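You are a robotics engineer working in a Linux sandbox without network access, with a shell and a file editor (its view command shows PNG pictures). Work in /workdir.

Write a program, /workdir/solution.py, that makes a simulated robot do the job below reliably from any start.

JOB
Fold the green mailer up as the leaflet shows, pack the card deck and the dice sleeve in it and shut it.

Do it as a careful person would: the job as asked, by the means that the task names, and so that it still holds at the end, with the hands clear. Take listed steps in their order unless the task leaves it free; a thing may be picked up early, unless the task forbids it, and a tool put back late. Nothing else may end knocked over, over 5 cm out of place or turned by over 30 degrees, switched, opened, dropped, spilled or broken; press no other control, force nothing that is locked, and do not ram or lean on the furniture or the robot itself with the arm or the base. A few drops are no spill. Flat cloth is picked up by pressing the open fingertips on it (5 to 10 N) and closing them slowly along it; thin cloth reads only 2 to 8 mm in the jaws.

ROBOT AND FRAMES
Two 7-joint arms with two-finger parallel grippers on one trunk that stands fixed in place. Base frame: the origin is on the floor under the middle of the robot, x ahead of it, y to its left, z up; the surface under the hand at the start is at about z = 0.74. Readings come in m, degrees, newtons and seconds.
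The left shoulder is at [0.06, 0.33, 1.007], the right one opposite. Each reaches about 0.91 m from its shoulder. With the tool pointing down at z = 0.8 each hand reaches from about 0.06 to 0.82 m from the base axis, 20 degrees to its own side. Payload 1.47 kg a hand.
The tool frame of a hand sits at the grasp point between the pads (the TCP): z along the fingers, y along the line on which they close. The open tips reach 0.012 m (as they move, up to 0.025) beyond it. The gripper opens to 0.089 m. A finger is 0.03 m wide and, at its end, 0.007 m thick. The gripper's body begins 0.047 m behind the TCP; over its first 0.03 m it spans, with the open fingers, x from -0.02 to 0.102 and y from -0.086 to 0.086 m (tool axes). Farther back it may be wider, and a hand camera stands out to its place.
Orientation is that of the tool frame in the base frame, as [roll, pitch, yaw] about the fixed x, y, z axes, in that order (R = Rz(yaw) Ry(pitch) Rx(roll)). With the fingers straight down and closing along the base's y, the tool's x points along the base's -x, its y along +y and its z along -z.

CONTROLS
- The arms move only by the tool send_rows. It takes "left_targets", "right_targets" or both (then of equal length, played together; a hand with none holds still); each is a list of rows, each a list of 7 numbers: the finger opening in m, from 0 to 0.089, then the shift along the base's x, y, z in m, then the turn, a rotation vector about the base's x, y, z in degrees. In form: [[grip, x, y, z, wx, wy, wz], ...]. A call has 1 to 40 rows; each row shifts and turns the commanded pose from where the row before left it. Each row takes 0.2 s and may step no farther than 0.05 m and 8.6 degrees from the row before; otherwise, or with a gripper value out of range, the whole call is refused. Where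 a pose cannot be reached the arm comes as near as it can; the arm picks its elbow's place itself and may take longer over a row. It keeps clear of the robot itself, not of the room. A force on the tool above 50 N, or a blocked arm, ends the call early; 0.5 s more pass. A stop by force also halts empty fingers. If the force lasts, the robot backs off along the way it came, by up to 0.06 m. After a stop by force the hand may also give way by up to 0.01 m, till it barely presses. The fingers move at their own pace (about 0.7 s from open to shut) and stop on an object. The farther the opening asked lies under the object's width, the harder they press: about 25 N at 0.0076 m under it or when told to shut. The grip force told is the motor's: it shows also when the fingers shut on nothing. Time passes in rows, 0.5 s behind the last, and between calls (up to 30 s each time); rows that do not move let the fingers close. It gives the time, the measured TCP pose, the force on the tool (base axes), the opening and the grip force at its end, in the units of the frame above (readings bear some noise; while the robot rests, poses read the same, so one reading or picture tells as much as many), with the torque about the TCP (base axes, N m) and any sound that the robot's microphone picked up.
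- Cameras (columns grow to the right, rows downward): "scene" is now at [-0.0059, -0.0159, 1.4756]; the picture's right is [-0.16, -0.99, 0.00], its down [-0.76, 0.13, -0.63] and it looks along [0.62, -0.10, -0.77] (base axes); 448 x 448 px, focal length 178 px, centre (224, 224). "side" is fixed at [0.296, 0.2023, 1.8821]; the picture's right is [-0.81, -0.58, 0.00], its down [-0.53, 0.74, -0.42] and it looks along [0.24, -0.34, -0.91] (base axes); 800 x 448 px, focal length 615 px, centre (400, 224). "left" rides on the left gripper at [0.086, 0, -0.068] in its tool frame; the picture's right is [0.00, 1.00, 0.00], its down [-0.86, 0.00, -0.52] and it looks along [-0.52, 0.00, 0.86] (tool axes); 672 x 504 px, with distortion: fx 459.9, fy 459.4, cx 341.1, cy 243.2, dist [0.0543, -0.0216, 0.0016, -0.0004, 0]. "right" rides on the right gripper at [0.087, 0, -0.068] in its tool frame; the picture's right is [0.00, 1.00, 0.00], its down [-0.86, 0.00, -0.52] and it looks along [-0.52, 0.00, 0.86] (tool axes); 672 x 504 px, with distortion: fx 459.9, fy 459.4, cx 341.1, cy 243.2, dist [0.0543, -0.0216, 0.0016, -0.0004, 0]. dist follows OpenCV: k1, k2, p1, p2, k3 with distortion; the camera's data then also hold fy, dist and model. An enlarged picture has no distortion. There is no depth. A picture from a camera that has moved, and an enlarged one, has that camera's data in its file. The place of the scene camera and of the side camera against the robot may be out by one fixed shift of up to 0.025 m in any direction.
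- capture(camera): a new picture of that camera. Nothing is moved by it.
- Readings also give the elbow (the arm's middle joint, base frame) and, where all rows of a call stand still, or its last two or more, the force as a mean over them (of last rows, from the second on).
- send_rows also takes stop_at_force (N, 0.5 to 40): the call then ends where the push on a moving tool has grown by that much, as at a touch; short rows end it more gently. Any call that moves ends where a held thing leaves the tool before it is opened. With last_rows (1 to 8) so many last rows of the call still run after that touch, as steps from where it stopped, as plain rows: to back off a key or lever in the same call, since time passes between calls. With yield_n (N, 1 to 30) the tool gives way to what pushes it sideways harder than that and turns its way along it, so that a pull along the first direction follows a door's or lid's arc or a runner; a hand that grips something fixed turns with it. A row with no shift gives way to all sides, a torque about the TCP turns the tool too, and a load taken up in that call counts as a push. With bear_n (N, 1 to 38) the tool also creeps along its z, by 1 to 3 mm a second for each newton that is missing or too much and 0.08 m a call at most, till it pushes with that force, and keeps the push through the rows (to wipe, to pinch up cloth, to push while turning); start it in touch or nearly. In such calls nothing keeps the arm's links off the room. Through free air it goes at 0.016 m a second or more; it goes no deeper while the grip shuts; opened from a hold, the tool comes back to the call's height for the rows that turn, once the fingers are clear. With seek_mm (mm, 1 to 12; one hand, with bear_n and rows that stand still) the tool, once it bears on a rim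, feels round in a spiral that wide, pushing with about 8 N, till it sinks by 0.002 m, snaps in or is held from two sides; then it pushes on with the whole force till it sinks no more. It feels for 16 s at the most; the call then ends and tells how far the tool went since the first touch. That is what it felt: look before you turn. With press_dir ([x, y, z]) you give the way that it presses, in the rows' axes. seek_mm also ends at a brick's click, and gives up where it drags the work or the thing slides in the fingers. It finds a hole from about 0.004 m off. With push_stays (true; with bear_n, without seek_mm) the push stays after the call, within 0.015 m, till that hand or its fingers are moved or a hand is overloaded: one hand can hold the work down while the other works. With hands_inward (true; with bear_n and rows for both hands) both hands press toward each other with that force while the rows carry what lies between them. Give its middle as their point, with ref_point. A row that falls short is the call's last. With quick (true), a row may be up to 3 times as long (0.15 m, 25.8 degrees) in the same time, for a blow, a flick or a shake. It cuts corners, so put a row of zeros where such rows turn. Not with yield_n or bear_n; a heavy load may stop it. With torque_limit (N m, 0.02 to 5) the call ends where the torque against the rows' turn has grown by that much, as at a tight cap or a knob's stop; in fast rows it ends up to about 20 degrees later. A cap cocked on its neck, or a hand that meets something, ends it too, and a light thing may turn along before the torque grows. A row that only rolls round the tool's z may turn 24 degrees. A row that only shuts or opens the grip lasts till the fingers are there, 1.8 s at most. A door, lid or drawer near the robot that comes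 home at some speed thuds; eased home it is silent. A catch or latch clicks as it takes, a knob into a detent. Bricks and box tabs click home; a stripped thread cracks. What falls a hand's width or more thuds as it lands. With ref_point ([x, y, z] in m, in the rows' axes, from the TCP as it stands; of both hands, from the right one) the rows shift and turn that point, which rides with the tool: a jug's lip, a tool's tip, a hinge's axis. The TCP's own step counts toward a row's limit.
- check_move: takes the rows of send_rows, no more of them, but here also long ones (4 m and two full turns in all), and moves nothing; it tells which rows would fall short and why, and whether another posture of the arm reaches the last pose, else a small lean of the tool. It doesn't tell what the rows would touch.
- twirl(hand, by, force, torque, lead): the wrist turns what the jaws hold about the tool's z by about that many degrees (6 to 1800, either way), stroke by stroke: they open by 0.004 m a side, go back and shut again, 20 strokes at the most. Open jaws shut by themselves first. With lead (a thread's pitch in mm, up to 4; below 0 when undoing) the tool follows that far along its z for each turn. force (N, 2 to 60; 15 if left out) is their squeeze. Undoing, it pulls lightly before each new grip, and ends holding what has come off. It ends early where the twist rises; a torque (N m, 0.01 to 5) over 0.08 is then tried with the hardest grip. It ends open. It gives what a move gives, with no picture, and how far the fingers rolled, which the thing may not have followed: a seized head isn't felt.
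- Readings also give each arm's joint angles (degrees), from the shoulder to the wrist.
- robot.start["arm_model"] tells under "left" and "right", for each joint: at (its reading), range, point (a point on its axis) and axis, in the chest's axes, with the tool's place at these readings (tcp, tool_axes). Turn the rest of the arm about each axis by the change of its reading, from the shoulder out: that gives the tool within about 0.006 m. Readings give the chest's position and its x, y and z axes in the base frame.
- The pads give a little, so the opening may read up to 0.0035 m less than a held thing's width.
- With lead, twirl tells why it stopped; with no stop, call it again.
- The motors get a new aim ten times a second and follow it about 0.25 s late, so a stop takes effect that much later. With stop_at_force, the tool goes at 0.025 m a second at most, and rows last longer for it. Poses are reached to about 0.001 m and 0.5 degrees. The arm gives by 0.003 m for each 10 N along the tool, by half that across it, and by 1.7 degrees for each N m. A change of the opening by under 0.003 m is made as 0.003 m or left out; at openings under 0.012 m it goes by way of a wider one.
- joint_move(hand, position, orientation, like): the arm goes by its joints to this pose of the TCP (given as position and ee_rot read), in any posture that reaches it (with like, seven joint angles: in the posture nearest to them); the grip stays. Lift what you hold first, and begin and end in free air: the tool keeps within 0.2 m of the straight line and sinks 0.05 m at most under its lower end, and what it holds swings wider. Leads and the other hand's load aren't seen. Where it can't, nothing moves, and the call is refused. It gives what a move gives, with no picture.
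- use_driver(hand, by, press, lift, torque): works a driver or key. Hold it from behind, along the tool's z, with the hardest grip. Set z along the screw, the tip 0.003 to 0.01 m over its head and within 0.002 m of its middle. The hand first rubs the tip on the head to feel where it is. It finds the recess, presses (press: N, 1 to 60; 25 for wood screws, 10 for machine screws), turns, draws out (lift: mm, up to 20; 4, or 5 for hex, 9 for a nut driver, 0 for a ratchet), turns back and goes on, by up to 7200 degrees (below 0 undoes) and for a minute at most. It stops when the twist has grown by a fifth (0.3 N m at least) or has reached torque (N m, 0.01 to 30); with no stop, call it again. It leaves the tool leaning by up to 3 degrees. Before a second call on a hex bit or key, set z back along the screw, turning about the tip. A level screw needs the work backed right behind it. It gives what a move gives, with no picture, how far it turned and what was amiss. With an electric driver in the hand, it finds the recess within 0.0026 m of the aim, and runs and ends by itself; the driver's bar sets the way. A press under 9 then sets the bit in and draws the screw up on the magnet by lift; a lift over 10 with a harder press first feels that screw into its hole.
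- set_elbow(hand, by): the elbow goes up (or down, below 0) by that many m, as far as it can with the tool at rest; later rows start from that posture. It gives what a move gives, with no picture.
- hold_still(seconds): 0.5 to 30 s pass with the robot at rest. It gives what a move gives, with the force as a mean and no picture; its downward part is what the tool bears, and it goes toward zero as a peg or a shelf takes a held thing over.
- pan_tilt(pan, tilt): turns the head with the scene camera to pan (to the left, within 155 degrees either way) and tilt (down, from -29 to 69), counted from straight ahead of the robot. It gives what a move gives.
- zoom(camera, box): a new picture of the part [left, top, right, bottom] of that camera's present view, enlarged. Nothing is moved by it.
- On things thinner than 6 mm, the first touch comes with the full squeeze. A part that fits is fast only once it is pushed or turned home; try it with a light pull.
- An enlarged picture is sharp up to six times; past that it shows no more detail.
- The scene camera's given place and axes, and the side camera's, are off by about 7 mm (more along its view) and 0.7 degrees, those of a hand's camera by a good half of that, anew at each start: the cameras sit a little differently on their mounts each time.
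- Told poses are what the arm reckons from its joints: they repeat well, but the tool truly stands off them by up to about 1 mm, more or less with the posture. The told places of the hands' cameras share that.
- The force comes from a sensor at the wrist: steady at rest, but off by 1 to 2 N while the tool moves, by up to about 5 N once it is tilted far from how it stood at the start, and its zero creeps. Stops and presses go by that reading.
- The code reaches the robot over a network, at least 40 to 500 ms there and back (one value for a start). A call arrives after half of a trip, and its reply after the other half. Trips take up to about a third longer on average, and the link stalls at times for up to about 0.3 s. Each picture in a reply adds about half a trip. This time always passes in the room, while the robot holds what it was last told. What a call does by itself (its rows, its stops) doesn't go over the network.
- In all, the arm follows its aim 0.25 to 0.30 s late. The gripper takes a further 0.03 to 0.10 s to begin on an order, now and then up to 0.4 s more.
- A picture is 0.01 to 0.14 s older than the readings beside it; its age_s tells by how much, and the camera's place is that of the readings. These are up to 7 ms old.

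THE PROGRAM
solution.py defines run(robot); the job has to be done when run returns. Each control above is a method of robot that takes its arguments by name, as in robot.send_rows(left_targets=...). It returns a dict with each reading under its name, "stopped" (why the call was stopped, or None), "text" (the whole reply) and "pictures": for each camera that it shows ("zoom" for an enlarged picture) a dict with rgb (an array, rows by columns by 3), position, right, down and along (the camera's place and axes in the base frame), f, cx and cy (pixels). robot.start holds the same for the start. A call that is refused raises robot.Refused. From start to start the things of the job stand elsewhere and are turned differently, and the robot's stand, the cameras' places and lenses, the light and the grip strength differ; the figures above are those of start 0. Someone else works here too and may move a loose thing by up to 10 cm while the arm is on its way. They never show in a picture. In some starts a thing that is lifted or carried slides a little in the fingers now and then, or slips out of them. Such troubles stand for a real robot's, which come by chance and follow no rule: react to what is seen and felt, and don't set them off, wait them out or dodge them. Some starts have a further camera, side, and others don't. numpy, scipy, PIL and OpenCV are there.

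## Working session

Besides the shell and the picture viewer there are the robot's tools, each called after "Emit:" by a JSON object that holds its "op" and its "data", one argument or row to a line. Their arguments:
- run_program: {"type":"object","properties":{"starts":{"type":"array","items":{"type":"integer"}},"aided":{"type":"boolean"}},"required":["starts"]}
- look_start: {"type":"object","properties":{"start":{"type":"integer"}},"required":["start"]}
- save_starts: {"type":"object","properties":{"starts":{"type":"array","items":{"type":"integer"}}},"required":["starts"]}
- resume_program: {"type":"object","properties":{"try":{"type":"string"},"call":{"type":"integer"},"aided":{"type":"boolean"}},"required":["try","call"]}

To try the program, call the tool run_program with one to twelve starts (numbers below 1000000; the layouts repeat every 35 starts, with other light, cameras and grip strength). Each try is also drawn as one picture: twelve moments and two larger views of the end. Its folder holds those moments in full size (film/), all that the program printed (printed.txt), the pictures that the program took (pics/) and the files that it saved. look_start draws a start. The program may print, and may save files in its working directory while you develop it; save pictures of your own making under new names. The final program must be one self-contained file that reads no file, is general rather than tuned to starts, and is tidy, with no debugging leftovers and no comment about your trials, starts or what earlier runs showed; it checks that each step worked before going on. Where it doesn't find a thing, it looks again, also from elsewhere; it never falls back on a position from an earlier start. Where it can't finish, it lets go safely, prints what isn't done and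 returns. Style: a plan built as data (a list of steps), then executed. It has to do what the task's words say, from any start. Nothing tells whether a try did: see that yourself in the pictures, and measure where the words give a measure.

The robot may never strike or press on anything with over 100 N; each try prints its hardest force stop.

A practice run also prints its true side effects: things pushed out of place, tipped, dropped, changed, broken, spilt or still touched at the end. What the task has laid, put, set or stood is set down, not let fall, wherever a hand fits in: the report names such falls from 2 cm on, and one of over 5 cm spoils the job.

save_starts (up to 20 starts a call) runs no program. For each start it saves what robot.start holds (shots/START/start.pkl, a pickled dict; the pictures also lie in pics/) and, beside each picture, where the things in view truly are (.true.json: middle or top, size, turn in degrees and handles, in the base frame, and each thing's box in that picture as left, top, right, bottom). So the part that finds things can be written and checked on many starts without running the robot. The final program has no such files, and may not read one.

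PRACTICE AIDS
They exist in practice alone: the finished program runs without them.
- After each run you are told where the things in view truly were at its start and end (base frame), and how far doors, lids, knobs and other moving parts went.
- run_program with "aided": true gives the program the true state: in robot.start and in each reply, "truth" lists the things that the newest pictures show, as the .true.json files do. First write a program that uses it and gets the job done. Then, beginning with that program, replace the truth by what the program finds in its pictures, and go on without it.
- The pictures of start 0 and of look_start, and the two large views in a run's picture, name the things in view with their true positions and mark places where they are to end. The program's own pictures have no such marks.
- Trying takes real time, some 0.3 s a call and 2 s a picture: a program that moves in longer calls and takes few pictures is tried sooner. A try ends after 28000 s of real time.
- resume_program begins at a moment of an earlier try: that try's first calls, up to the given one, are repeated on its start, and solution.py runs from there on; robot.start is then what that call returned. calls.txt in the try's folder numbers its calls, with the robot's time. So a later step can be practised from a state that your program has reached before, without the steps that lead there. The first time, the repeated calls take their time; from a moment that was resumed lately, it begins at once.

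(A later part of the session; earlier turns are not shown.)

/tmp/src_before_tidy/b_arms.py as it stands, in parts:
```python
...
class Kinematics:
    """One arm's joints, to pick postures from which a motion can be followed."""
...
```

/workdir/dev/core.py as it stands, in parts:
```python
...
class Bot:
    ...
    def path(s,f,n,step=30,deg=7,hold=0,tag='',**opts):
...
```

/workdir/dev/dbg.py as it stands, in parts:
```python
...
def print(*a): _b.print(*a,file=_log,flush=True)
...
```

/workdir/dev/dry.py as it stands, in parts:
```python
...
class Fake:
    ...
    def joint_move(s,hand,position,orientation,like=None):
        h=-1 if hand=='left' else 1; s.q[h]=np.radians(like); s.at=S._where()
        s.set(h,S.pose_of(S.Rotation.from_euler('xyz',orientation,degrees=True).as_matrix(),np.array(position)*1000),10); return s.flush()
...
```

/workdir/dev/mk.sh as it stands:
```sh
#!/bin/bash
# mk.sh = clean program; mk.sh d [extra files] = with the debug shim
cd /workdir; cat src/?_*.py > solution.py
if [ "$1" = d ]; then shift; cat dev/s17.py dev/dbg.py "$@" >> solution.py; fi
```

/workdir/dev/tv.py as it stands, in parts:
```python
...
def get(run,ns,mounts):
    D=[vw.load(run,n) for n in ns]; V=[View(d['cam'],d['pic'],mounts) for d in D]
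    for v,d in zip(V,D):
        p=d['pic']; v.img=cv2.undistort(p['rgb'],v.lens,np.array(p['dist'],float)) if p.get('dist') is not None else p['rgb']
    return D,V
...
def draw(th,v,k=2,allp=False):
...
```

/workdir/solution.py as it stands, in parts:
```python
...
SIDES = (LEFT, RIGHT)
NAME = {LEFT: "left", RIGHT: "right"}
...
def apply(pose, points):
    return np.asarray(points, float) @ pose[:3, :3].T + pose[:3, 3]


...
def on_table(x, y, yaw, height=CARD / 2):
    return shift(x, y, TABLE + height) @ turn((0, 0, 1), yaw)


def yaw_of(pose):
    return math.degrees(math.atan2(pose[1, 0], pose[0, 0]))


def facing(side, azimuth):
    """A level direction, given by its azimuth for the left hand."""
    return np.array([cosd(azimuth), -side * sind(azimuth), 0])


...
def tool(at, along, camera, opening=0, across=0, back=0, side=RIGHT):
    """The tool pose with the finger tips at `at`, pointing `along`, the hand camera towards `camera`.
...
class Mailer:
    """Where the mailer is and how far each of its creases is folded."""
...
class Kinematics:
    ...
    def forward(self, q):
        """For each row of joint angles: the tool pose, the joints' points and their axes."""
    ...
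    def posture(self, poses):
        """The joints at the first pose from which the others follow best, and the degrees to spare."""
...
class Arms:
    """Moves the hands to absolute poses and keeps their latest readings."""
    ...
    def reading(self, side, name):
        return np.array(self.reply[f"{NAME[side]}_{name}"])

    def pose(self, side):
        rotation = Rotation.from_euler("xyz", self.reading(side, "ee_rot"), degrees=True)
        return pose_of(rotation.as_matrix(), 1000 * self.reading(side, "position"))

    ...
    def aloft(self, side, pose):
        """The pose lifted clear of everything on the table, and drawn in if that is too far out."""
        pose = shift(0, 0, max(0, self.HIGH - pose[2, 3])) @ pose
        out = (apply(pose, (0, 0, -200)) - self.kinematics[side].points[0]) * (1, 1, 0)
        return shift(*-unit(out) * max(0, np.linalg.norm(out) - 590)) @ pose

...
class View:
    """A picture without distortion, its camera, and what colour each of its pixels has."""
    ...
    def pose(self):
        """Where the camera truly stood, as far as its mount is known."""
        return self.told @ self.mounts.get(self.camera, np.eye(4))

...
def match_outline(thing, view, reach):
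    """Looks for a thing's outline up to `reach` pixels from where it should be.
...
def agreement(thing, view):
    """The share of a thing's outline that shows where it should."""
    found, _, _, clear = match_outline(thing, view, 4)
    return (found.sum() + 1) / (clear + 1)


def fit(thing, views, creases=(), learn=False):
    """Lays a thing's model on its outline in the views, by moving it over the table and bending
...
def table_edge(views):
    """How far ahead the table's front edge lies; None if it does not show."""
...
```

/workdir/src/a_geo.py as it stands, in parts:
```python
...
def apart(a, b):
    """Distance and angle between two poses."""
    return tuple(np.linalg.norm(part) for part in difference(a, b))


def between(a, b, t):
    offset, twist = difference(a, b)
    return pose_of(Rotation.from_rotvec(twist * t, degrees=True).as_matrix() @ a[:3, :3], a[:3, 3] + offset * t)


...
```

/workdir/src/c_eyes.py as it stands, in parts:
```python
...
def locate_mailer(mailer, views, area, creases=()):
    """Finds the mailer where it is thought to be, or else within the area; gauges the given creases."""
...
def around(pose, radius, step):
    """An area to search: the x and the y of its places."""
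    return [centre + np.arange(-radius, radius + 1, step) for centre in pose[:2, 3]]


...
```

```bash
cd /workdir && sed -n 80,140p dev/dbg.py; cat dev/mres.py; sed -n 58,80p runs/064_start34/calls.txt | tr '\n' ';'; ls shots
```

```text
def _look(self,*c):
    if hasattr(type(self.eyes.robot),'fake'):
        [self.view_from(s,self.lookout(s)) for s in self.free_hands()]; self.eyes.robot.fake(self); return []
    n=len(_D); r=_look0(self,*c); m=self.mailer
    if len(_D)>n: print('  look',_where().split('<')[-1],f'v{len(_D)} q={_Q[0]:.2f}',_terr(m,'green mailer'),' '.join(f'{_k(k)}={m.angle[k]:.0f}/{_A.get(k,0):.0f}' for k in dict.fromkeys(('front','back','lid')+tuple(c)) if abs(m.angle[k])>3 or k in c),f'edge={self.edge}'*int(m.angle['front']<20))
    return r
Job.look=_look
_li0=locate_item; _se0=search; _S=[0]
def search(*a): r=_se0(*a); _S[0]=r[0][1]; return r
def locate_item(item,*a,**k):
    _Q[0]=0; r=_li0(item,*a,**k); print('  item',item.name[:4],_where().split('<')[0],f'v{len(_D)} {r} s={_S[0]:.2f} q={_Q[0]:.2f}',_terr(item,item.name,180) if r else ''); return r
_ag0=agreement
def agreement(*a):
    r=_ag0(*a)
    if r<.85: print('  agree',_where(),f'v{len(_D)} {r:.2f}')
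    return r
def _fake(r):
    global survey,calibrate,locate_item,agreement,table_edge,in_tray,View
    def survey(job):
        job.edge=r.edge; [job.stand_by(s) for s in SIDES]; job.mailer.pose=on_table(*r.box)
        for it,p in zip((job.deck,job.dice),r.items): it.pose=on_table(*p,0); it.seen=True
    locate_item=agreement=lambda *a,**k:1; table_edge=lambda v:None; View=lambda *a:None; globals()['fit']=lambda *a,**k:1; n=[0]
    def in_tray(job,item):
        job.look(); n[0]+=1
        if n[0] in(1,3): return False
        item.pose=shift(0,31*(n[0] in(4,6)),0)@berth(job,item)[0]; return True
# ---- step dumps / resume
import base64 as _64
_RES=None; _END=99
class _Count:
    def __init__(s,r): s._r=r; s.start=r.start; s.Refused=r.Refused
    def __getattr__(s,n):
        f=getattr(s._r,n)
        def g(**k): _N[0]+=1; return f(**k)
        return g
def _state(job):
    return dict(job={k:v for k,v in job.__dict__.items() if k not in('arms','eyes','mailer','deck','dice','holds','sight','sighted')},holds=dict(job.holds),things={k:dict(pose=getattr(job,k).pose,angle=dict(getattr(job,k).angle),seen=getattr(getattr(job,k),'seen',0),locked=set(job.mailer.locked)) for k in('mailer','deck','dice')},
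        aim=job.arms.aim,grip=job.arms.grip,eyes={k:v for k,v in job.eyes.__dict__.items() if k!='robot'},A=_A,T=_T,call=_N[0],start={k:job.arms.robot.start[k] for k in('arm_model','chest axes','chest position')})
_plan0=plan
def plan(job):
    steps=_plan0(job); first=0
    if _RES:
        first,st=_RES; job.__dict__.update(st['job']); job.holds=st['holds']; job.eyes.__dict__.update(st['eyes']); _A.update(st['A']); _T.update(st['T']); _N[0]=st['call']
        for k,v in st['things'].items(): getattr(job,k).__dict__.update(v)
        if 'locked' in st['job']: job.mailer.locked=st['job']['locked']
        if st['aim']: job.arms.aim=st['aim']
        job.arms.grip=st['grip']
    def wrapped(i,f):
        def attempt(job,*a):
            print(f'STEP {i} {f.__name__} call={_N[0]}')
            if not hasattr(type(job.arms.robot),'fake') and not any(isinstance(v,Item) for v in job.holds.values()): _p.dump(_state(job),open(f'state{i:02d}_{_N[0]}.pkl','wb'))
            return f(job,*a)
        return attempt
    return [(s[0],wrapped(i,s[1]),*s[2:]) for i,s in enumerate(steps)][first:_END]
_run0=run
def run(robot):
    if hasattr(type(robot),'fake'): _fake(robot)
    if _RES: robot.start.update(_RES[1]['start'])
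    _run0(robot if hasattr(type(robot),'fake') else _Count(robot))
"mres.py RUN:STEP_CALL:END[:code] ... = debug build that resumes at whichever of these states matches the robot's time"
import sys,glob,base64,subprocess
out=['_ALL=[]']
for a in sys.argv[1:]:
    run,sc,end,*code=a.split(':',3); st,call=sc.split('_'); d=glob.glob(f'/workdir/runs/{run}')[0]
    t=[float(l.split()[1]) for l in open(d+'/calls.txt') if l.split()[:1]==[call]][0]
    out.append(f"_ALL.append(({t},{int(st)},{end},{(code or [''])[0]!r},_p.loads(_64.b64decode({base64.b64encode(open(f'{d}/state{int(st):02d}_{call}.pkl','rb').read())!r}))))")
out.append('''
_co0=carry_out; _AG=[]
def carry_out(job,*a,again):
    again=again or bool(_AG); _AG.clear(); return _co0(job,*a,again=again)
def again(): _AG.append(1)
_run1=run
def run(robot):
    global _RES,_END
    t,st,_END,code,state=min(_ALL,key=lambda a:abs(a[0]-robot.start['time_s'])); _RES=(st,state)
    exec(code,{**globals(),'S':state,'G':globals()}); _run1(robot)
''')
open('/tmp/res.py','w').write('\n'.join(out)); subprocess.run(['/workdir/dev/mk.sh','d','/tmp/res.py']+[x for x in glob.glob('/tmp/extra.py')])
58 92.2 s capture;59 93.7 s joint_move;60 95.4 s send_rows;61 95.5 s capture;62 98.6 s joint_move;63 100.0 s send_rows;64 101.8 s joint_move;65 103.2 s send_rows;66 105.3 s send_rows;67 106.8 s send_rows;68 111.7 s send_rows;69 113.7 s send_rows;70 115.7 s joint_move;71 117.8 s send_rows;72 117.9 s capture;73 120.0 s send_rows;74 122.2 s joint_move;75 124.0 s send_rows;76 124.2 s capture;77 140.5 s joint_move;78 140.6 s capture;79 142.8 s joint_move;80 143.0 s capture;0
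1
10
11
12
13
14
15
16
17
18
19
2
3
4
5
6
7
8
9
```

```bash
cd /workdir && cat > dev/pic.py <<'EOF'
"views from the pictures that a run took"
import json,cv2,numpy as np,glob
from solution import *
def load(path,mounts):
    j=json.load(open(path[:-4]+'.json')); j['rgb']=cv2.imread(path)[...,::-1].copy()
    v=View(path.split('_')[-1][:-4],j,mounts); v.img=cv2.undistort(j['rgb'],v.lens,np.array(j['dist'],float)) if j.get('dist') else j['rgb']; return v
def pics(run,ns,mounts): return [load(glob.glob(f'/workdir/runs/{run}/pics/{n:03d}_*.png')[0],mounts) for n in ns]
EOF
cat > /tmp/c30.py <<'EOF'
from pic import *
from tv import draw
np.set_printoptions(precision=2,suppress=True,linewidth=200)
for ns in ((92,94,97,100,103,105),(116,118,121,124,126,129)):
    M={}; V=pics('064_start30',ns,M); m=Mailer(on_table(354,12,-93))
    q=fit(m,V,learn=True); print(q,m.pose[:2,3],yaw_of(m.pose),[round(agreement(m,v),2) for v in V],[(int(match_outline(m,v,4)[0].sum()),int(match_outline(m,v,4)[3])) for v in V],table_edge(V))
    print({k:(v[:3,3],Rotation.from_matrix(v[:3,:3]).as_rotvec(degrees=True)) for k,v in M.items()})
ims=[cv2.resize(draw(m,v,1,True),(448,336)) for v in V]
cv2.imwrite('/tmp/s.png',np.vstack([np.hstack(ims[:3]),np.hstack(ims[3:])])[...,::-1])
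EOF
dev/py /tmp/c30.py
```

```text
0.9186440677966101 [353.5   11.97] -92.01478025338342 [np.float64(0.05), np.float64(0.09), np.float64(0.05), np.float64(1.0), np.float64(1.0), np.float64(1.0)] [(0, 18), (0, 10), (0, 19), (177, 177), (200, 200), (166, 166)] 271.0
{'left': (array([ 0., -0., -0.]), array([ 0., -0.,  0.])), 'right': (array([-4.74,  0.84, -0.06]), array([-0.42,  0.38, -1.11]))}
0.9263698630136986 [353.9   11.83] -92.32082737677361 [np.float64(0.05), np.float64(0.08), np.float64(0.1), np.float64(1.0), np.float64(1.0), np.float64(1.0)] [(0, 21), (0, 11), (0, 9), (174, 174), (201, 202), (166, 166)] 273.0
{'left': (array([-0.,  0.,  0.]), array([ 0., -0.,  0.])), 'right': (array([-3.99,  0.69, -0.22]), array([-0.42,  0.24, -0.86]))}
```

View /tmp/s.png

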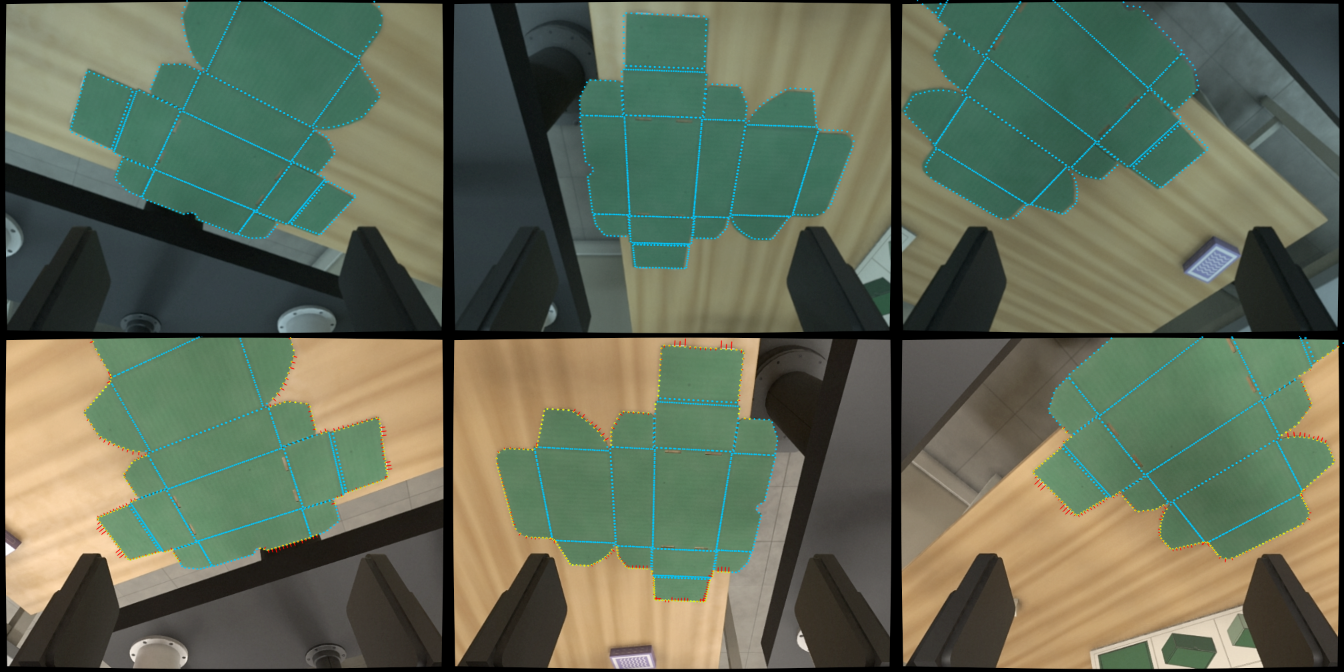

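```bash
cd /workdir && cat > /tmp/cast.py <<'EOF'
import glob,cv2,numpy as np,pickle
from scipy.ndimage import gaussian_filter
rows=[]; seen=set()
for d in sorted(glob.glob('runs/*')):
    s=d.split('start')[-1]
    for cam in('left','right','scene'):
        P=sorted(glob.glob(d+f'/pics/*_{cam}.png'))
        if len(P)<3 or (s,cam) in seen: continue
        seen.add((s,cam)); o=[]
        for p in P[1:6]:
            r,g,b=np.log(cv2.GaussianBlur(cv2.imread(p)[...,::-1].astype(np.float32),(0,0),.7)+4).transpose(2,0,1); w,y=r-g,g-b
            k=(w>-.15)&(w+y>.35)&(g>3.8)
            H,xe,ye=np.histogram2d(w[k],y[k],(np.arange(-.15,.8,.01),np.arange(0,1,.01))); H=gaussian_filter(H,2); i,j=np.unravel_index(H.argmax(),H.shape); o.append((xe[i],ye[j]))
        rows.append((s,cam,*np.median(o,0)))
A=np.array([r[2:] for r in rows]); print(len(A),A.mean(0).round(3),A.std(0).round(3),A.min(0),A.max(0),np.corrcoef(A.T)[0,1])
for k in (0,1):
    o=np.argsort(A[:,k]); print([(rows[i][0],rows[i][1][0],round(rows[i][2],2),round(rows[i][3],2)) for i in (*o[:5],*o[-5:])].__repr__().replace('np.float64',''))
EOF
python3 /tmp/cast.py
```

```text
192 [0.239 0.388] [0.049 0.066] [0.03 0.22] [0.39 0.51] 0.8294333765592745
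[('30', 'l', (0.03), (0.34)), ('24', 's', (0.1), (0.25)), ('18', 's', (0.12), (0.25)), ('156', 's', (0.12), (0.25)), ('33', 's', (0.13), (0.24)), ('15', 'l', (0.32), (0.45)), ('4', 'l', (0.33), (0.43)), ('42', 'l', (0.37), (0.48)), ('40', 'r', (0.38), (0.51)), ('15', 'r', (0.39), (0.5))]
[('16', 's', (0.14), (0.22)), ('7', 's', (0.15), (0.22)), ('108', 's', (0.14), (0.22)), ('112', 's', (0.15), (0.22)), ('159', 's', (0.15), (0.22)), ('106', 'l', (0.29), (0.48)), ('26', 'l', (0.28), (0.48)), ('18', 'r', (0.29), (0.49)), ('15', 'r', (0.39), (0.5)), ('40', 'r', (0.38), (0.51))]
```

```bash
cd /workdir && cat > /tmp/probe.py <<'EOF'

import pickle
def run(robot):
    st=pickle.loads(__import__('base64').b64decode(ST))
    for k,v in st.items(): robot.start.setdefault(k,v)
    arms=Arms(robot); np.set_printoptions(precision=0,suppress=True,linewidth=200)
    for s in SIDES: print(s,arms.pose(s)[:3,3],arms.reading(s,'joint angles'),arms.reading(s,'elbow')*1000)
    start=on_table(408,11,-94); goal=on_table(408,0,-90)
    def tips(pose,height): return {s:(tool(apply(pose,(s*120,10,height)),(0,s*0.12,-1),facing(s,35)),0) for s in SIDES}
    for s in SIDES:
        above=arms.aloft(s,tips(start,140)[s][0])
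        q,m=arms.kinematics[s].posture([above,tips(start,140)[s][0],tips(start,-6)[s][0],tips(goal,-6)[s][0]])
        print('want',s,above[:3,3],q,m,arms.kinematics[s].forward(np.radians(q)[None])[1][0][3])
        for like in (q.tolist(),None):
            try:
                r=robot.joint_move(hand=NAME[s],position=(above[:3,3]/1000).tolist(),orientation=Rotation.from_matrix(above[:3,:3]).as_euler('xyz',degrees=True).tolist(),**({'like':like} if like else {}))
                print(' ok',like is not None,r[NAME[s]+'_joint angles']); break
            except robot.Refused as e: print(' refused',like is not None,e)
EOF
python3 - <<'EOF'
import pickle,base64
st=pickle.load(open('/workdir/shots/17/start.pkl','rb'))
b=base64.b64encode(pickle.dumps({k:st[k] for k in('arm_model','chest axes','chest position')}))
open('/workdir/solution.py','w').write(open('/workdir/dev/final_v1.py').read()+f'\nST={b!r}\n'+open('/tmp/probe.py').read())
EOF
```

```text
(no output)
```

Emit:
{"op": "resume_program", "data": {
  "try": "064_start34",
  "call": 76,
  "aided": true
}}

```text
start 34: the program ran to its end; ended at 128 s after 2 calls; force stops 0; side effects: none; picture: runs/065_start34/film.png
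truly, at the start (base frame, m): green mailer middle [0.464, -0.162, 0.741], turned -106.0 degrees; card deck middle [0.508, 0.196, 0.749], turned -178.0 degrees; green mailer inside top [0.468, -0.163, 0.742], turned -106.0 degrees; dice sleeve middle [0.627, -0.363, 0.752], turned -30.0 degrees; green mailer left inner wall middle [0.516, 0.019, 0.741], turned to -0.0 degrees (shut 90.0, open 0.0); green mailer left wall top middle [0.507, -0.013, 0.741], turned to -0.0 degrees (shut 90.0, open 0.0); green mailer left front ear middle [0.416, -0.031, 0.741], turned to -0.0 degrees (shut 90.0, open 0.0); green mailer left outer wall middle [0.498, -0.045, 0.741], turned to -0.0 degrees (shut 90.0, open 0.0); green mailer right inner wall middle [0.411, -0.343, 0.741], turned to 0.0 degrees (shut 90.0, open 0.0); green mailer right wall top middle [0.42, -0.311, 0.741], turned to 0.0 degrees (shut 90.0, open 0.0); green mailer right outer wall middle [0.43, -0.279, 0.741], turned to -0.0 degrees (shut 90.0, open 0.0); green mailer left back ear middle [0.575, -0.078, 0.741], turned to 0.0 degrees (shut 90.0, open 0.0); green mailer right front ear middle [0.353, -0.246, 0.741], turned to -0.0 degrees (shut 90.0, open 0.0); green mailer right back ear middle [0.512, -0.293, 0.741], turned to 0.0 degrees (shut 90.0, open 0.0); green mailer front wall middle [0.383, -0.138, 0.741], turned to 0.0 degrees (shut 90.0, open 0.0); green mailer right lid wing middle [0.596, -0.311, 0.741], turned to -0.0 degrees (shut 90.0, open 0.0)
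truly, at the end (base frame, m): green mailer middle [0.408, 0.011, 0.741], turned -94.0 degrees; card deck middle [0.47, 0.412, 0.749], turned -178.0 degrees; green mailer inside top [0.412, 0.01, 0.742], turned -94.0 degrees; dice sleeve middle [0.466, -0.394, 0.751], turned -42.0 degrees; green mailer right outer wall middle [0.4, -0.111, 0.741], turned to -0.0 degrees (shut 90.0, open 0.0); green mailer left outer wall middle [0.416, 0.132, 0.741], turned to -0.0 degrees (shut 90.0, open 0.0); green mailer right wall top middle [0.398, -0.144, 0.741], turned to 0.1 degrees (shut 90.0, open 0.0); green mailer left wall top middle [0.418, 0.166, 0.741], turned to 0.2 degrees (shut 90.0, open 0.0); green mailer right inner wall middle [0.396, -0.177, 0.741], turned to -0.1 degrees (shut 90.0, open 0.0); green mailer left inner wall middle [0.42, 0.198, 0.741], turned to -0.0 degrees (shut 90.0, open 0.0); green mailer right back ear middle [0.484, -0.106, 0.741], turned to 0.0 degrees (shut 90.0, open 0.0); green mailer left back ear middle [0.498, 0.117, 0.741], turned to 0.0 degrees (shut 90.0, open 0.0); green mailer right front ear middle [0.318, -0.096, 0.741], turned to 0.0 degrees (shut 90.0, open 0.0); green mailer left front ear middle [0.333, 0.128, 0.741], turned to 0.0 degrees (shut 90.0, open 0.0); green mailer back wall middle [0.493, 0.005, 0.741], turned to -0.0 degrees (shut 90.0, open 0.0); green mailer front wall middle [0.324, 0.016, 0.741], turned to 0.0 degrees (shut 90.0, open 0.0)
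truly, parts that move: green mailer left inner wall turns from 90 (shut) to 0 (open) degrees: -0 at the start, -0 to -0 on the way, -0 at the end; green mailer left wall top turns from 90 (shut) to 0 (open) degrees: -0 at the start, -0 to 0.2 on the way, 0.2 at the end; green mailer left front ear turns from 90 (shut) to 0 (open) degrees: -0 at the start, -0 to -0 on the way, 0 at the end; green mailer left outer wall turns from 90 (shut) to 0 (open) degrees: -0 at the start, -0 to -0 on the way, -0 at the end; green mailer right inner wall turns from 90 (shut) to 0 (open) degrees: 0 at the start, -0.2 to 0 on the way, -0.1 at the end; green mailer right wall top turns from 90 (shut) to 0 (open) degrees: 0 at the start, -0.1 to 0.3 on the way, 0.1 at the end; green mailer right outer wall turns from 90 (shut) to 0 (open) degrees: -0 at the start, -0 to -0 on the way, -0 at the end; green mailer left back ear turns from 90 (shut) to 0 (open) degrees: 0 at the start, 0 to 0 on the way, 0 at the end
-1 [ 464.   -2. 1069.] [ 39.   9.   0.  89.  -0.  82. 129.] [ 136.  268. 1288.]
1 [ 464. -321. 1070.] [  1. -15.   0. 115.   0.  79.  91.] [  37. -330. 1304.]
want -1 [ 426.  133. 1070.] [ 60. -17. -30. 116.  -3.  75.  66.] 29.959423327183615 [  60.  382. 1300.]
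 ok True [56.3, -17.1, -26.9, 116.6, -1.8, 75.2, 65.5]
want 1 [ 410. -112. 1070.] [ 64. -19. -30. 117.  -4.  75.  71.] 29.691603221713688 [  61. -388. 1299.]
 ok True [60.1, -18.4, -26.7, 117.7, -2.6, 74.8, 69.7]
```

Emit:
{"op": "resume_program", "data": {
  "try": "064_start34",
  "call": 80,
  "aided": true
}}

```text
start 34: the program ran to its end; ended at 148 s after 2 calls; force stops 0; side effects: none; picture: runs/066_start34/film.png
truly, at the start (base frame, m): green mailer middle [0.464, -0.162, 0.741], turned -106.0 degrees; card deck middle [0.508, 0.196, 0.749], turned -178.0 degrees; green mailer inside top [0.468, -0.163, 0.742], turned -106.0 degrees; dice sleeve middle [0.627, -0.363, 0.752], turned -30.0 degrees; green mailer left inner wall middle [0.516, 0.019, 0.741], turned to -0.0 degrees (shut 90.0, open 0.0); green mailer left wall top middle [0.507, -0.013, 0.741], turned to -0.0 degrees (shut 90.0, open 0.0); green mailer left front ear middle [0.416, -0.031, 0.741], turned to -0.0 degrees (shut 90.0, open 0.0); green mailer left outer wall middle [0.498, -0.045, 0.741], turned to -0.0 degrees (shut 90.0, open 0.0); green mailer right inner wall middle [0.411, -0.343, 0.741], turned to 0.0 degrees (shut 90.0, open 0.0); green mailer right wall top middle [0.42, -0.311, 0.741], turned to 0.0 degrees (shut 90.0, open 0.0); green mailer right outer wall middle [0.43, -0.279, 0.741], turned to -0.0 degrees (shut 90.0, open 0.0); green mailer left back ear middle [0.575, -0.078, 0.741], turned to 0.0 degrees (shut 90.0, open 0.0); green mailer right front ear middle [0.353, -0.246, 0.741], turned to -0.0 degrees (shut 90.0, open 0.0); green mailer right back ear middle [0.512, -0.293, 0.741], turned to 0.0 degrees (shut 90.0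, open 0.0); green mailer front wall middle [0.383, -0.138, 0.741], turned to 0.0 degrees (shut 90.0, open 0.0); green mailer right lid wing middle [0.596, -0.311, 0.741], turned to -0.0 degrees (shut 90.0, open 0.0)
truly, at the end (base frame, m): green mailer middle [0.408, 0.011, 0.741], turned -94.0 degrees; card deck middle [0.47, 0.412, 0.749], turned -178.0 degrees; green mailer inside top [0.412, 0.01, 0.742], turned -94.0 degrees; dice sleeve middle [0.466, -0.394, 0.751], turned -42.0 degrees; green mailer right outer wall middle [0.4, -0.111, 0.741], turned to -0.0 degrees (shut 90.0, open 0.0); green mailer left outer wall middle [0.416, 0.132, 0.741], turned to -0.0 degrees (shut 90.0, open 0.0); green mailer right wall top middle [0.398, -0.144, 0.741], turned to 0.1 degrees (shut 90.0, open 0.0); green mailer left wall top middle [0.418, 0.166, 0.741], turned to 0.2 degrees (shut 90.0, open 0.0); green mailer right inner wall middle [0.396, -0.177, 0.741], turned to -0.1 degrees (shut 90.0, open 0.0); green mailer left inner wall middle [0.42, 0.198, 0.741], turned to -0.0 degrees (shut 90.0, open 0.0); green mailer right back ear middle [0.484, -0.106, 0.741], turned to 0.0 degrees (shut 90.0, open 0.0); green mailer left back ear middle [0.498, 0.117, 0.741], turned to 0.0 degrees (shut 90.0, open 0.0); green mailer right front ear middle [0.318, -0.096, 0.741], turned to 0.0 degrees (shut 90.0, open 0.0); green mailer left front ear middle [0.333, 0.128, 0.741], turned to 0.0 degrees (shut 90.0, open 0.0); green mailer back wall middle [0.493, 0.005, 0.741], turned to -0.0 degrees (shut 90.0, open 0.0); green mailer front wall middle [0.324, 0.016, 0.741], turned to 0.0 degrees (shut 90.0, open 0.0)
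truly, parts that move: green mailer left inner wall turns from 90 (shut) to 0 (open) degrees: -0 at the start, -0 to -0 on the way, -0 at the end; green mailer left wall top turns from 90 (shut) to 0 (open) degrees: -0 at the start, -0 to 0.2 on the way, 0.2 at the end; green mailer left front ear turns from 90 (shut) to 0 (open) degrees: -0 at the start, -0 to -0 on the way, 0 at the end; green mailer left outer wall turns from 90 (shut) to 0 (open) degrees: -0 at the start, -0 to -0 on the way, -0 at the end; green mailer right inner wall turns from 90 (shut) to 0 (open) degrees: 0 at the start, -0.1 to 0 on the way, -0.1 at the end; green mailer right wall top turns from 90 (shut) to 0 (open) degrees: 0 at the start, 0 to 0.1 on the way, 0.1 at the end; green mailer right outer wall turns from 90 (shut) to 0 (open) degrees: -0 at the start, -0 to -0 on the way, -0 at the end; green mailer left back ear turns from 90 (shut) to 0 (open) degrees: 0 at the start, 0 to 0 on the way, 0 at the end
-1 [ 412.  170. 1070.] [ 26. -18.  -2. 118.  -0.  80. 115.] [  25.  349. 1302.]
1 [ 413. -150. 1070.] [ 27. -16.   0. 117.   0.  80. 117.] [  32. -344. 1303.]
want -1 [ 426.  133. 1070.] [ 60. -17. -30. 116.  -3.  75.  66.] 29.959423327183615 [  60.  382. 1300.]
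 ok True [56.1, -16.9, -26.8, 116.3, -1.7, 75.6, 65.5]
want 1 [ 410. -112. 1070.] [ 64. -19. -30. 117.  -4.  75.  71.] 29.691603221713688 [  61. -388. 1299.]
 ok True [60.4, -18.3, -26.8, 117.6, -2.9, 74.9, 70.3]
```

```bash
cd /workdir && dev/mk.sh && ls runs/064_start34/pics | grep png | tr '\n' ' ' && cat > /tmp/c34.py <<'EOF'
from pic import *
import pickle,glob
np.set_printoptions(precision=1,suppress=True,linewidth=200)
st=pickle.load(open('/workdir/shots/17/start.pkl','rb')); K={s:Kinematics(st,s) for s in SIDES}
class R: start=st
arms=Arms(R)
P=sorted(glob.glob('runs/064_start34/pics/*_[lr]*t.png'))[-8:]
for a,b in zip(P[::2],P[1::2]):
    V=[load(p,{}) for p in(a,b)]; V[1].mounts=V[0].mounts; m=Mailer(on_table(408,11,-94)); ok=locate_mailer(m,V,around(m.pose,130,10)); e=table_edge(V)
    print(a[-12:],ok,m.pose[:2,3],round(yaw_of(m.pose),1),e)
    start,goal=m.pose,on_table(e+76,0,-90)
    def tips(pose,height): return {s:(tool(apply(pose,(s*120,10,height)),(0,s*0.12,-1),facing(s,35)),0) for s in SIDES}
    for s in SIDES:
        above=arms.aloft(s,tips(start,140)[s][0]); print('  ',above[:3,3],*K[s].posture([above,tips(start,140)[s][0],tips(start,-6)[s][0],tips(between(start,goal,1.1),-6)[s][0]]))
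print(np.degrees(K[-1].limits).T)
EOF
dev/py /tmp/c34.py
```

```text
000_left.png 000_right.png 000_scene.png 000_side.png 006_scene.png 008_left.png 010_right.png 014_scene.png 020_left.png 022_left.png 042_scene.png 048_right.png 050_right.png 052_right.png 071_right.png 074_left.png 089_left.png 094_right.png 097_left.png 099_right.png 105_left.png 107_right.png 113_left.png 115_right.png 121_left.png 123_right.png 097_left.png True [408.9  10.9] -93.6 329.0
   [ 426.4  132.9 1070. ] [ 60.  -17.5 -30.  116.3  -2.8  75.4  66.3] 29.578408136349896
   [ 411.2 -112.3 1070. ] [ 63.8 -18.5 -30.  117.2  -3.6  75.   70.5] 29.773193067798445
105_left.png True [408.9  11.8] -93.6 329.0
   [ 426.4  133.7 1070. ] [ 59.9 -17.5 -30.  116.4  -2.9  75.4  66.2] 29.58582896275027
   [ 411.4 -111.4 1070. ] [ 63.9 -18.4 -30.  117.1  -3.6  75.   70.5] 29.795734594302544
113_left.png True [408.9  11.4] -93.6 329.0
   [ 426.5  133.4 1070. ] [ 59.9 -17.5 -30.  116.3  -2.9  75.4  66.2] 29.581350716725407
   [ 411.3 -111.8 1070. ] [ 63.9 -18.5 -30.  117.2  -3.6  75.   70.5] 29.781492682496495
121_left.png True [408.8  11.3] -93.6 329.0
   [ 426.4  133.3 1070. ] [ 59.9 -17.5 -30.  116.4  -2.9  75.4  66.3] 29.58447113997031
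   [ 411.2 -111.9 1070. ] [ 63.9 -18.5 -30.  117.2  -3.6  75.   70.5] 29.774754402121832
[[-175. -116. -175.   -3. -175.  -95. -175.]
 [ 175.  118.  175.  181.  175.  178.  175.]]
```

```bash
cd /workdir && cat > /tmp/c34.py <<'EOF'
from pic import *
import pickle,glob,time
np.set_printoptions(precision=1,suppress=True,linewidth=200)
st=pickle.load(open('/workdir/shots/17/start.pkl','rb')); K={s:Kinematics(st,s) for s in SIDES}
class R: start=st
arms=Arms(R); M={}; m=Mailer(on_table(464,-162,-106))
for ns in ((71,74),(89,94),(97,99),(105,107),(113,115),(121,123)):
    V=pics('064_start34',ns,M); ok=locate_mailer(m,V,around(m.pose,130,10)); e=table_edge(V)
    print(ns,ok,m.pose[:3,3],round(yaw_of(m.pose),2),e,[round(agreement(m,v),2) for v in V])
    start,goal=m.pose,on_table((e or 329)+76,0,-90); print('   ',apply(np.linalg.inv(goal),start[:3,3]),apart(start,goal))
    def tips(pose,height): return {s:(tool(apply(pose,(s*120,10,height)),(0,s*0.12,-1),facing(s,35)),0) for s in SIDES}
    for s in SIDES:
        above=arms.aloft(s,tips(start,140)[s][0]); print('  ',above[:3,3],*K[s].posture([above,tips(start,140)[s][0],tips(start,-6)[s][0],tips(between(start,goal,1.1),-6)[s][0]]))
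EOF
dev/py /tmp/c34.py
```

```text
(71, 74) True [ 464.1 -161.2  740.8] -106.17 329.0 [np.float64(0.71), np.float64(0.42)]
    [161.2  59.1   0. ] (np.float64(171.7381598203599), np.float64(16.173038777769545))
   [ 507.2  -46.  1070. ] [ 71.5  23.5 -45.   77.2  22.5  82.8  62. ] 30.2377406591162
   [ 440.3 -282.1 1070. ] [ 39.8 -22.7 -30.  119.7  -4.5  78.9  47.2] 29.333953143577858
(89, 94) True [411.9  11.1 740.8] 86.14 327.0 [np.float64(0.56), np.float64(0.74)]
    [-11.1   8.9   0. ] (np.float64(14.170464093503561), np.float64(176.1403723526256))
   [ 393.8 -105.2 1070. ] [ 64.2   9.6 -15.   90.    7.2  75.6  82.8] 30.30216489586635
   [ 410.   128.6 1070. ] [ -1.3  33.7  75.   80.6 -30.2  83.1 105.8] 33.5854787226195
(97, 99) True [410.5  10.7 740.8] 86.43 329.0 [np.float64(0.63), np.float64(0.75)]
    [-10.7   5.5   0. ] (np.float64(12.010531200558987), np.float64(176.42708460068934))
   [ 393.  -105.6 1070. ] [ 64.3   9.6 -15.   90.1   7.1  75.5  82.9] 30.505714999712247
   [ 408.   128.3 1070. ] [ -1.6  33.2  75.   81.2 -29.7  82.9 105.7] 33.50150800757104
(105, 107) True [410.   11.5 740.8] 86.44 329.0 [np.float64(0.59), np.float64(0.7)]
    [-11.5   5.    0. ] (np.float64(12.520203705205168), np.float64(176.442306981948))
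   [ 392.6 -104.9 1070. ] [ 64.3   9.4 -15.   90.3   7.1  75.5  82.9] 30.512063032570758
   [ 407.5  129.  1070. ] [ -1.4  33.3  75.   81.1 -29.8  82.9 105.9] 33.563807938160735
(113, 115) True [410.6  11.1 740.8] 86.43 329.0 [np.float64(0.57), np.float64(0.71)]
    [-11.1   5.6   0. ] (np.float64(12.414315903363113), np.float64(176.42651457540927))
   [ 393.2 -105.3 1070. ] [ 64.2   9.6 -15.   90.1   7.1  75.5  82.9] 30.504929601300752
   [ 408.1  128.6 1070. ] [ -1.4  33.3  75.   81.  -29.8  82.9 105.8] 33.57327941441817
(121, 123) True [410.4  10.9 740.8] 86.43 329.0 [np.float64(0.6), np.float64(0.72)]
    [-10.9   5.4   0. ] (np.float64(12.16553489549503), np.float64(176.4302713243022))
   [ 393.  -105.4 1070. ] [ 64.3   9.6 -15.   90.1   7.1  75.5  82.9] 30.506499865304395
   [ 407.9  128.5 1070. ] [ -1.5  33.3  75.   81.1 -29.8  82.9 105.8] 33.52506640029352
```

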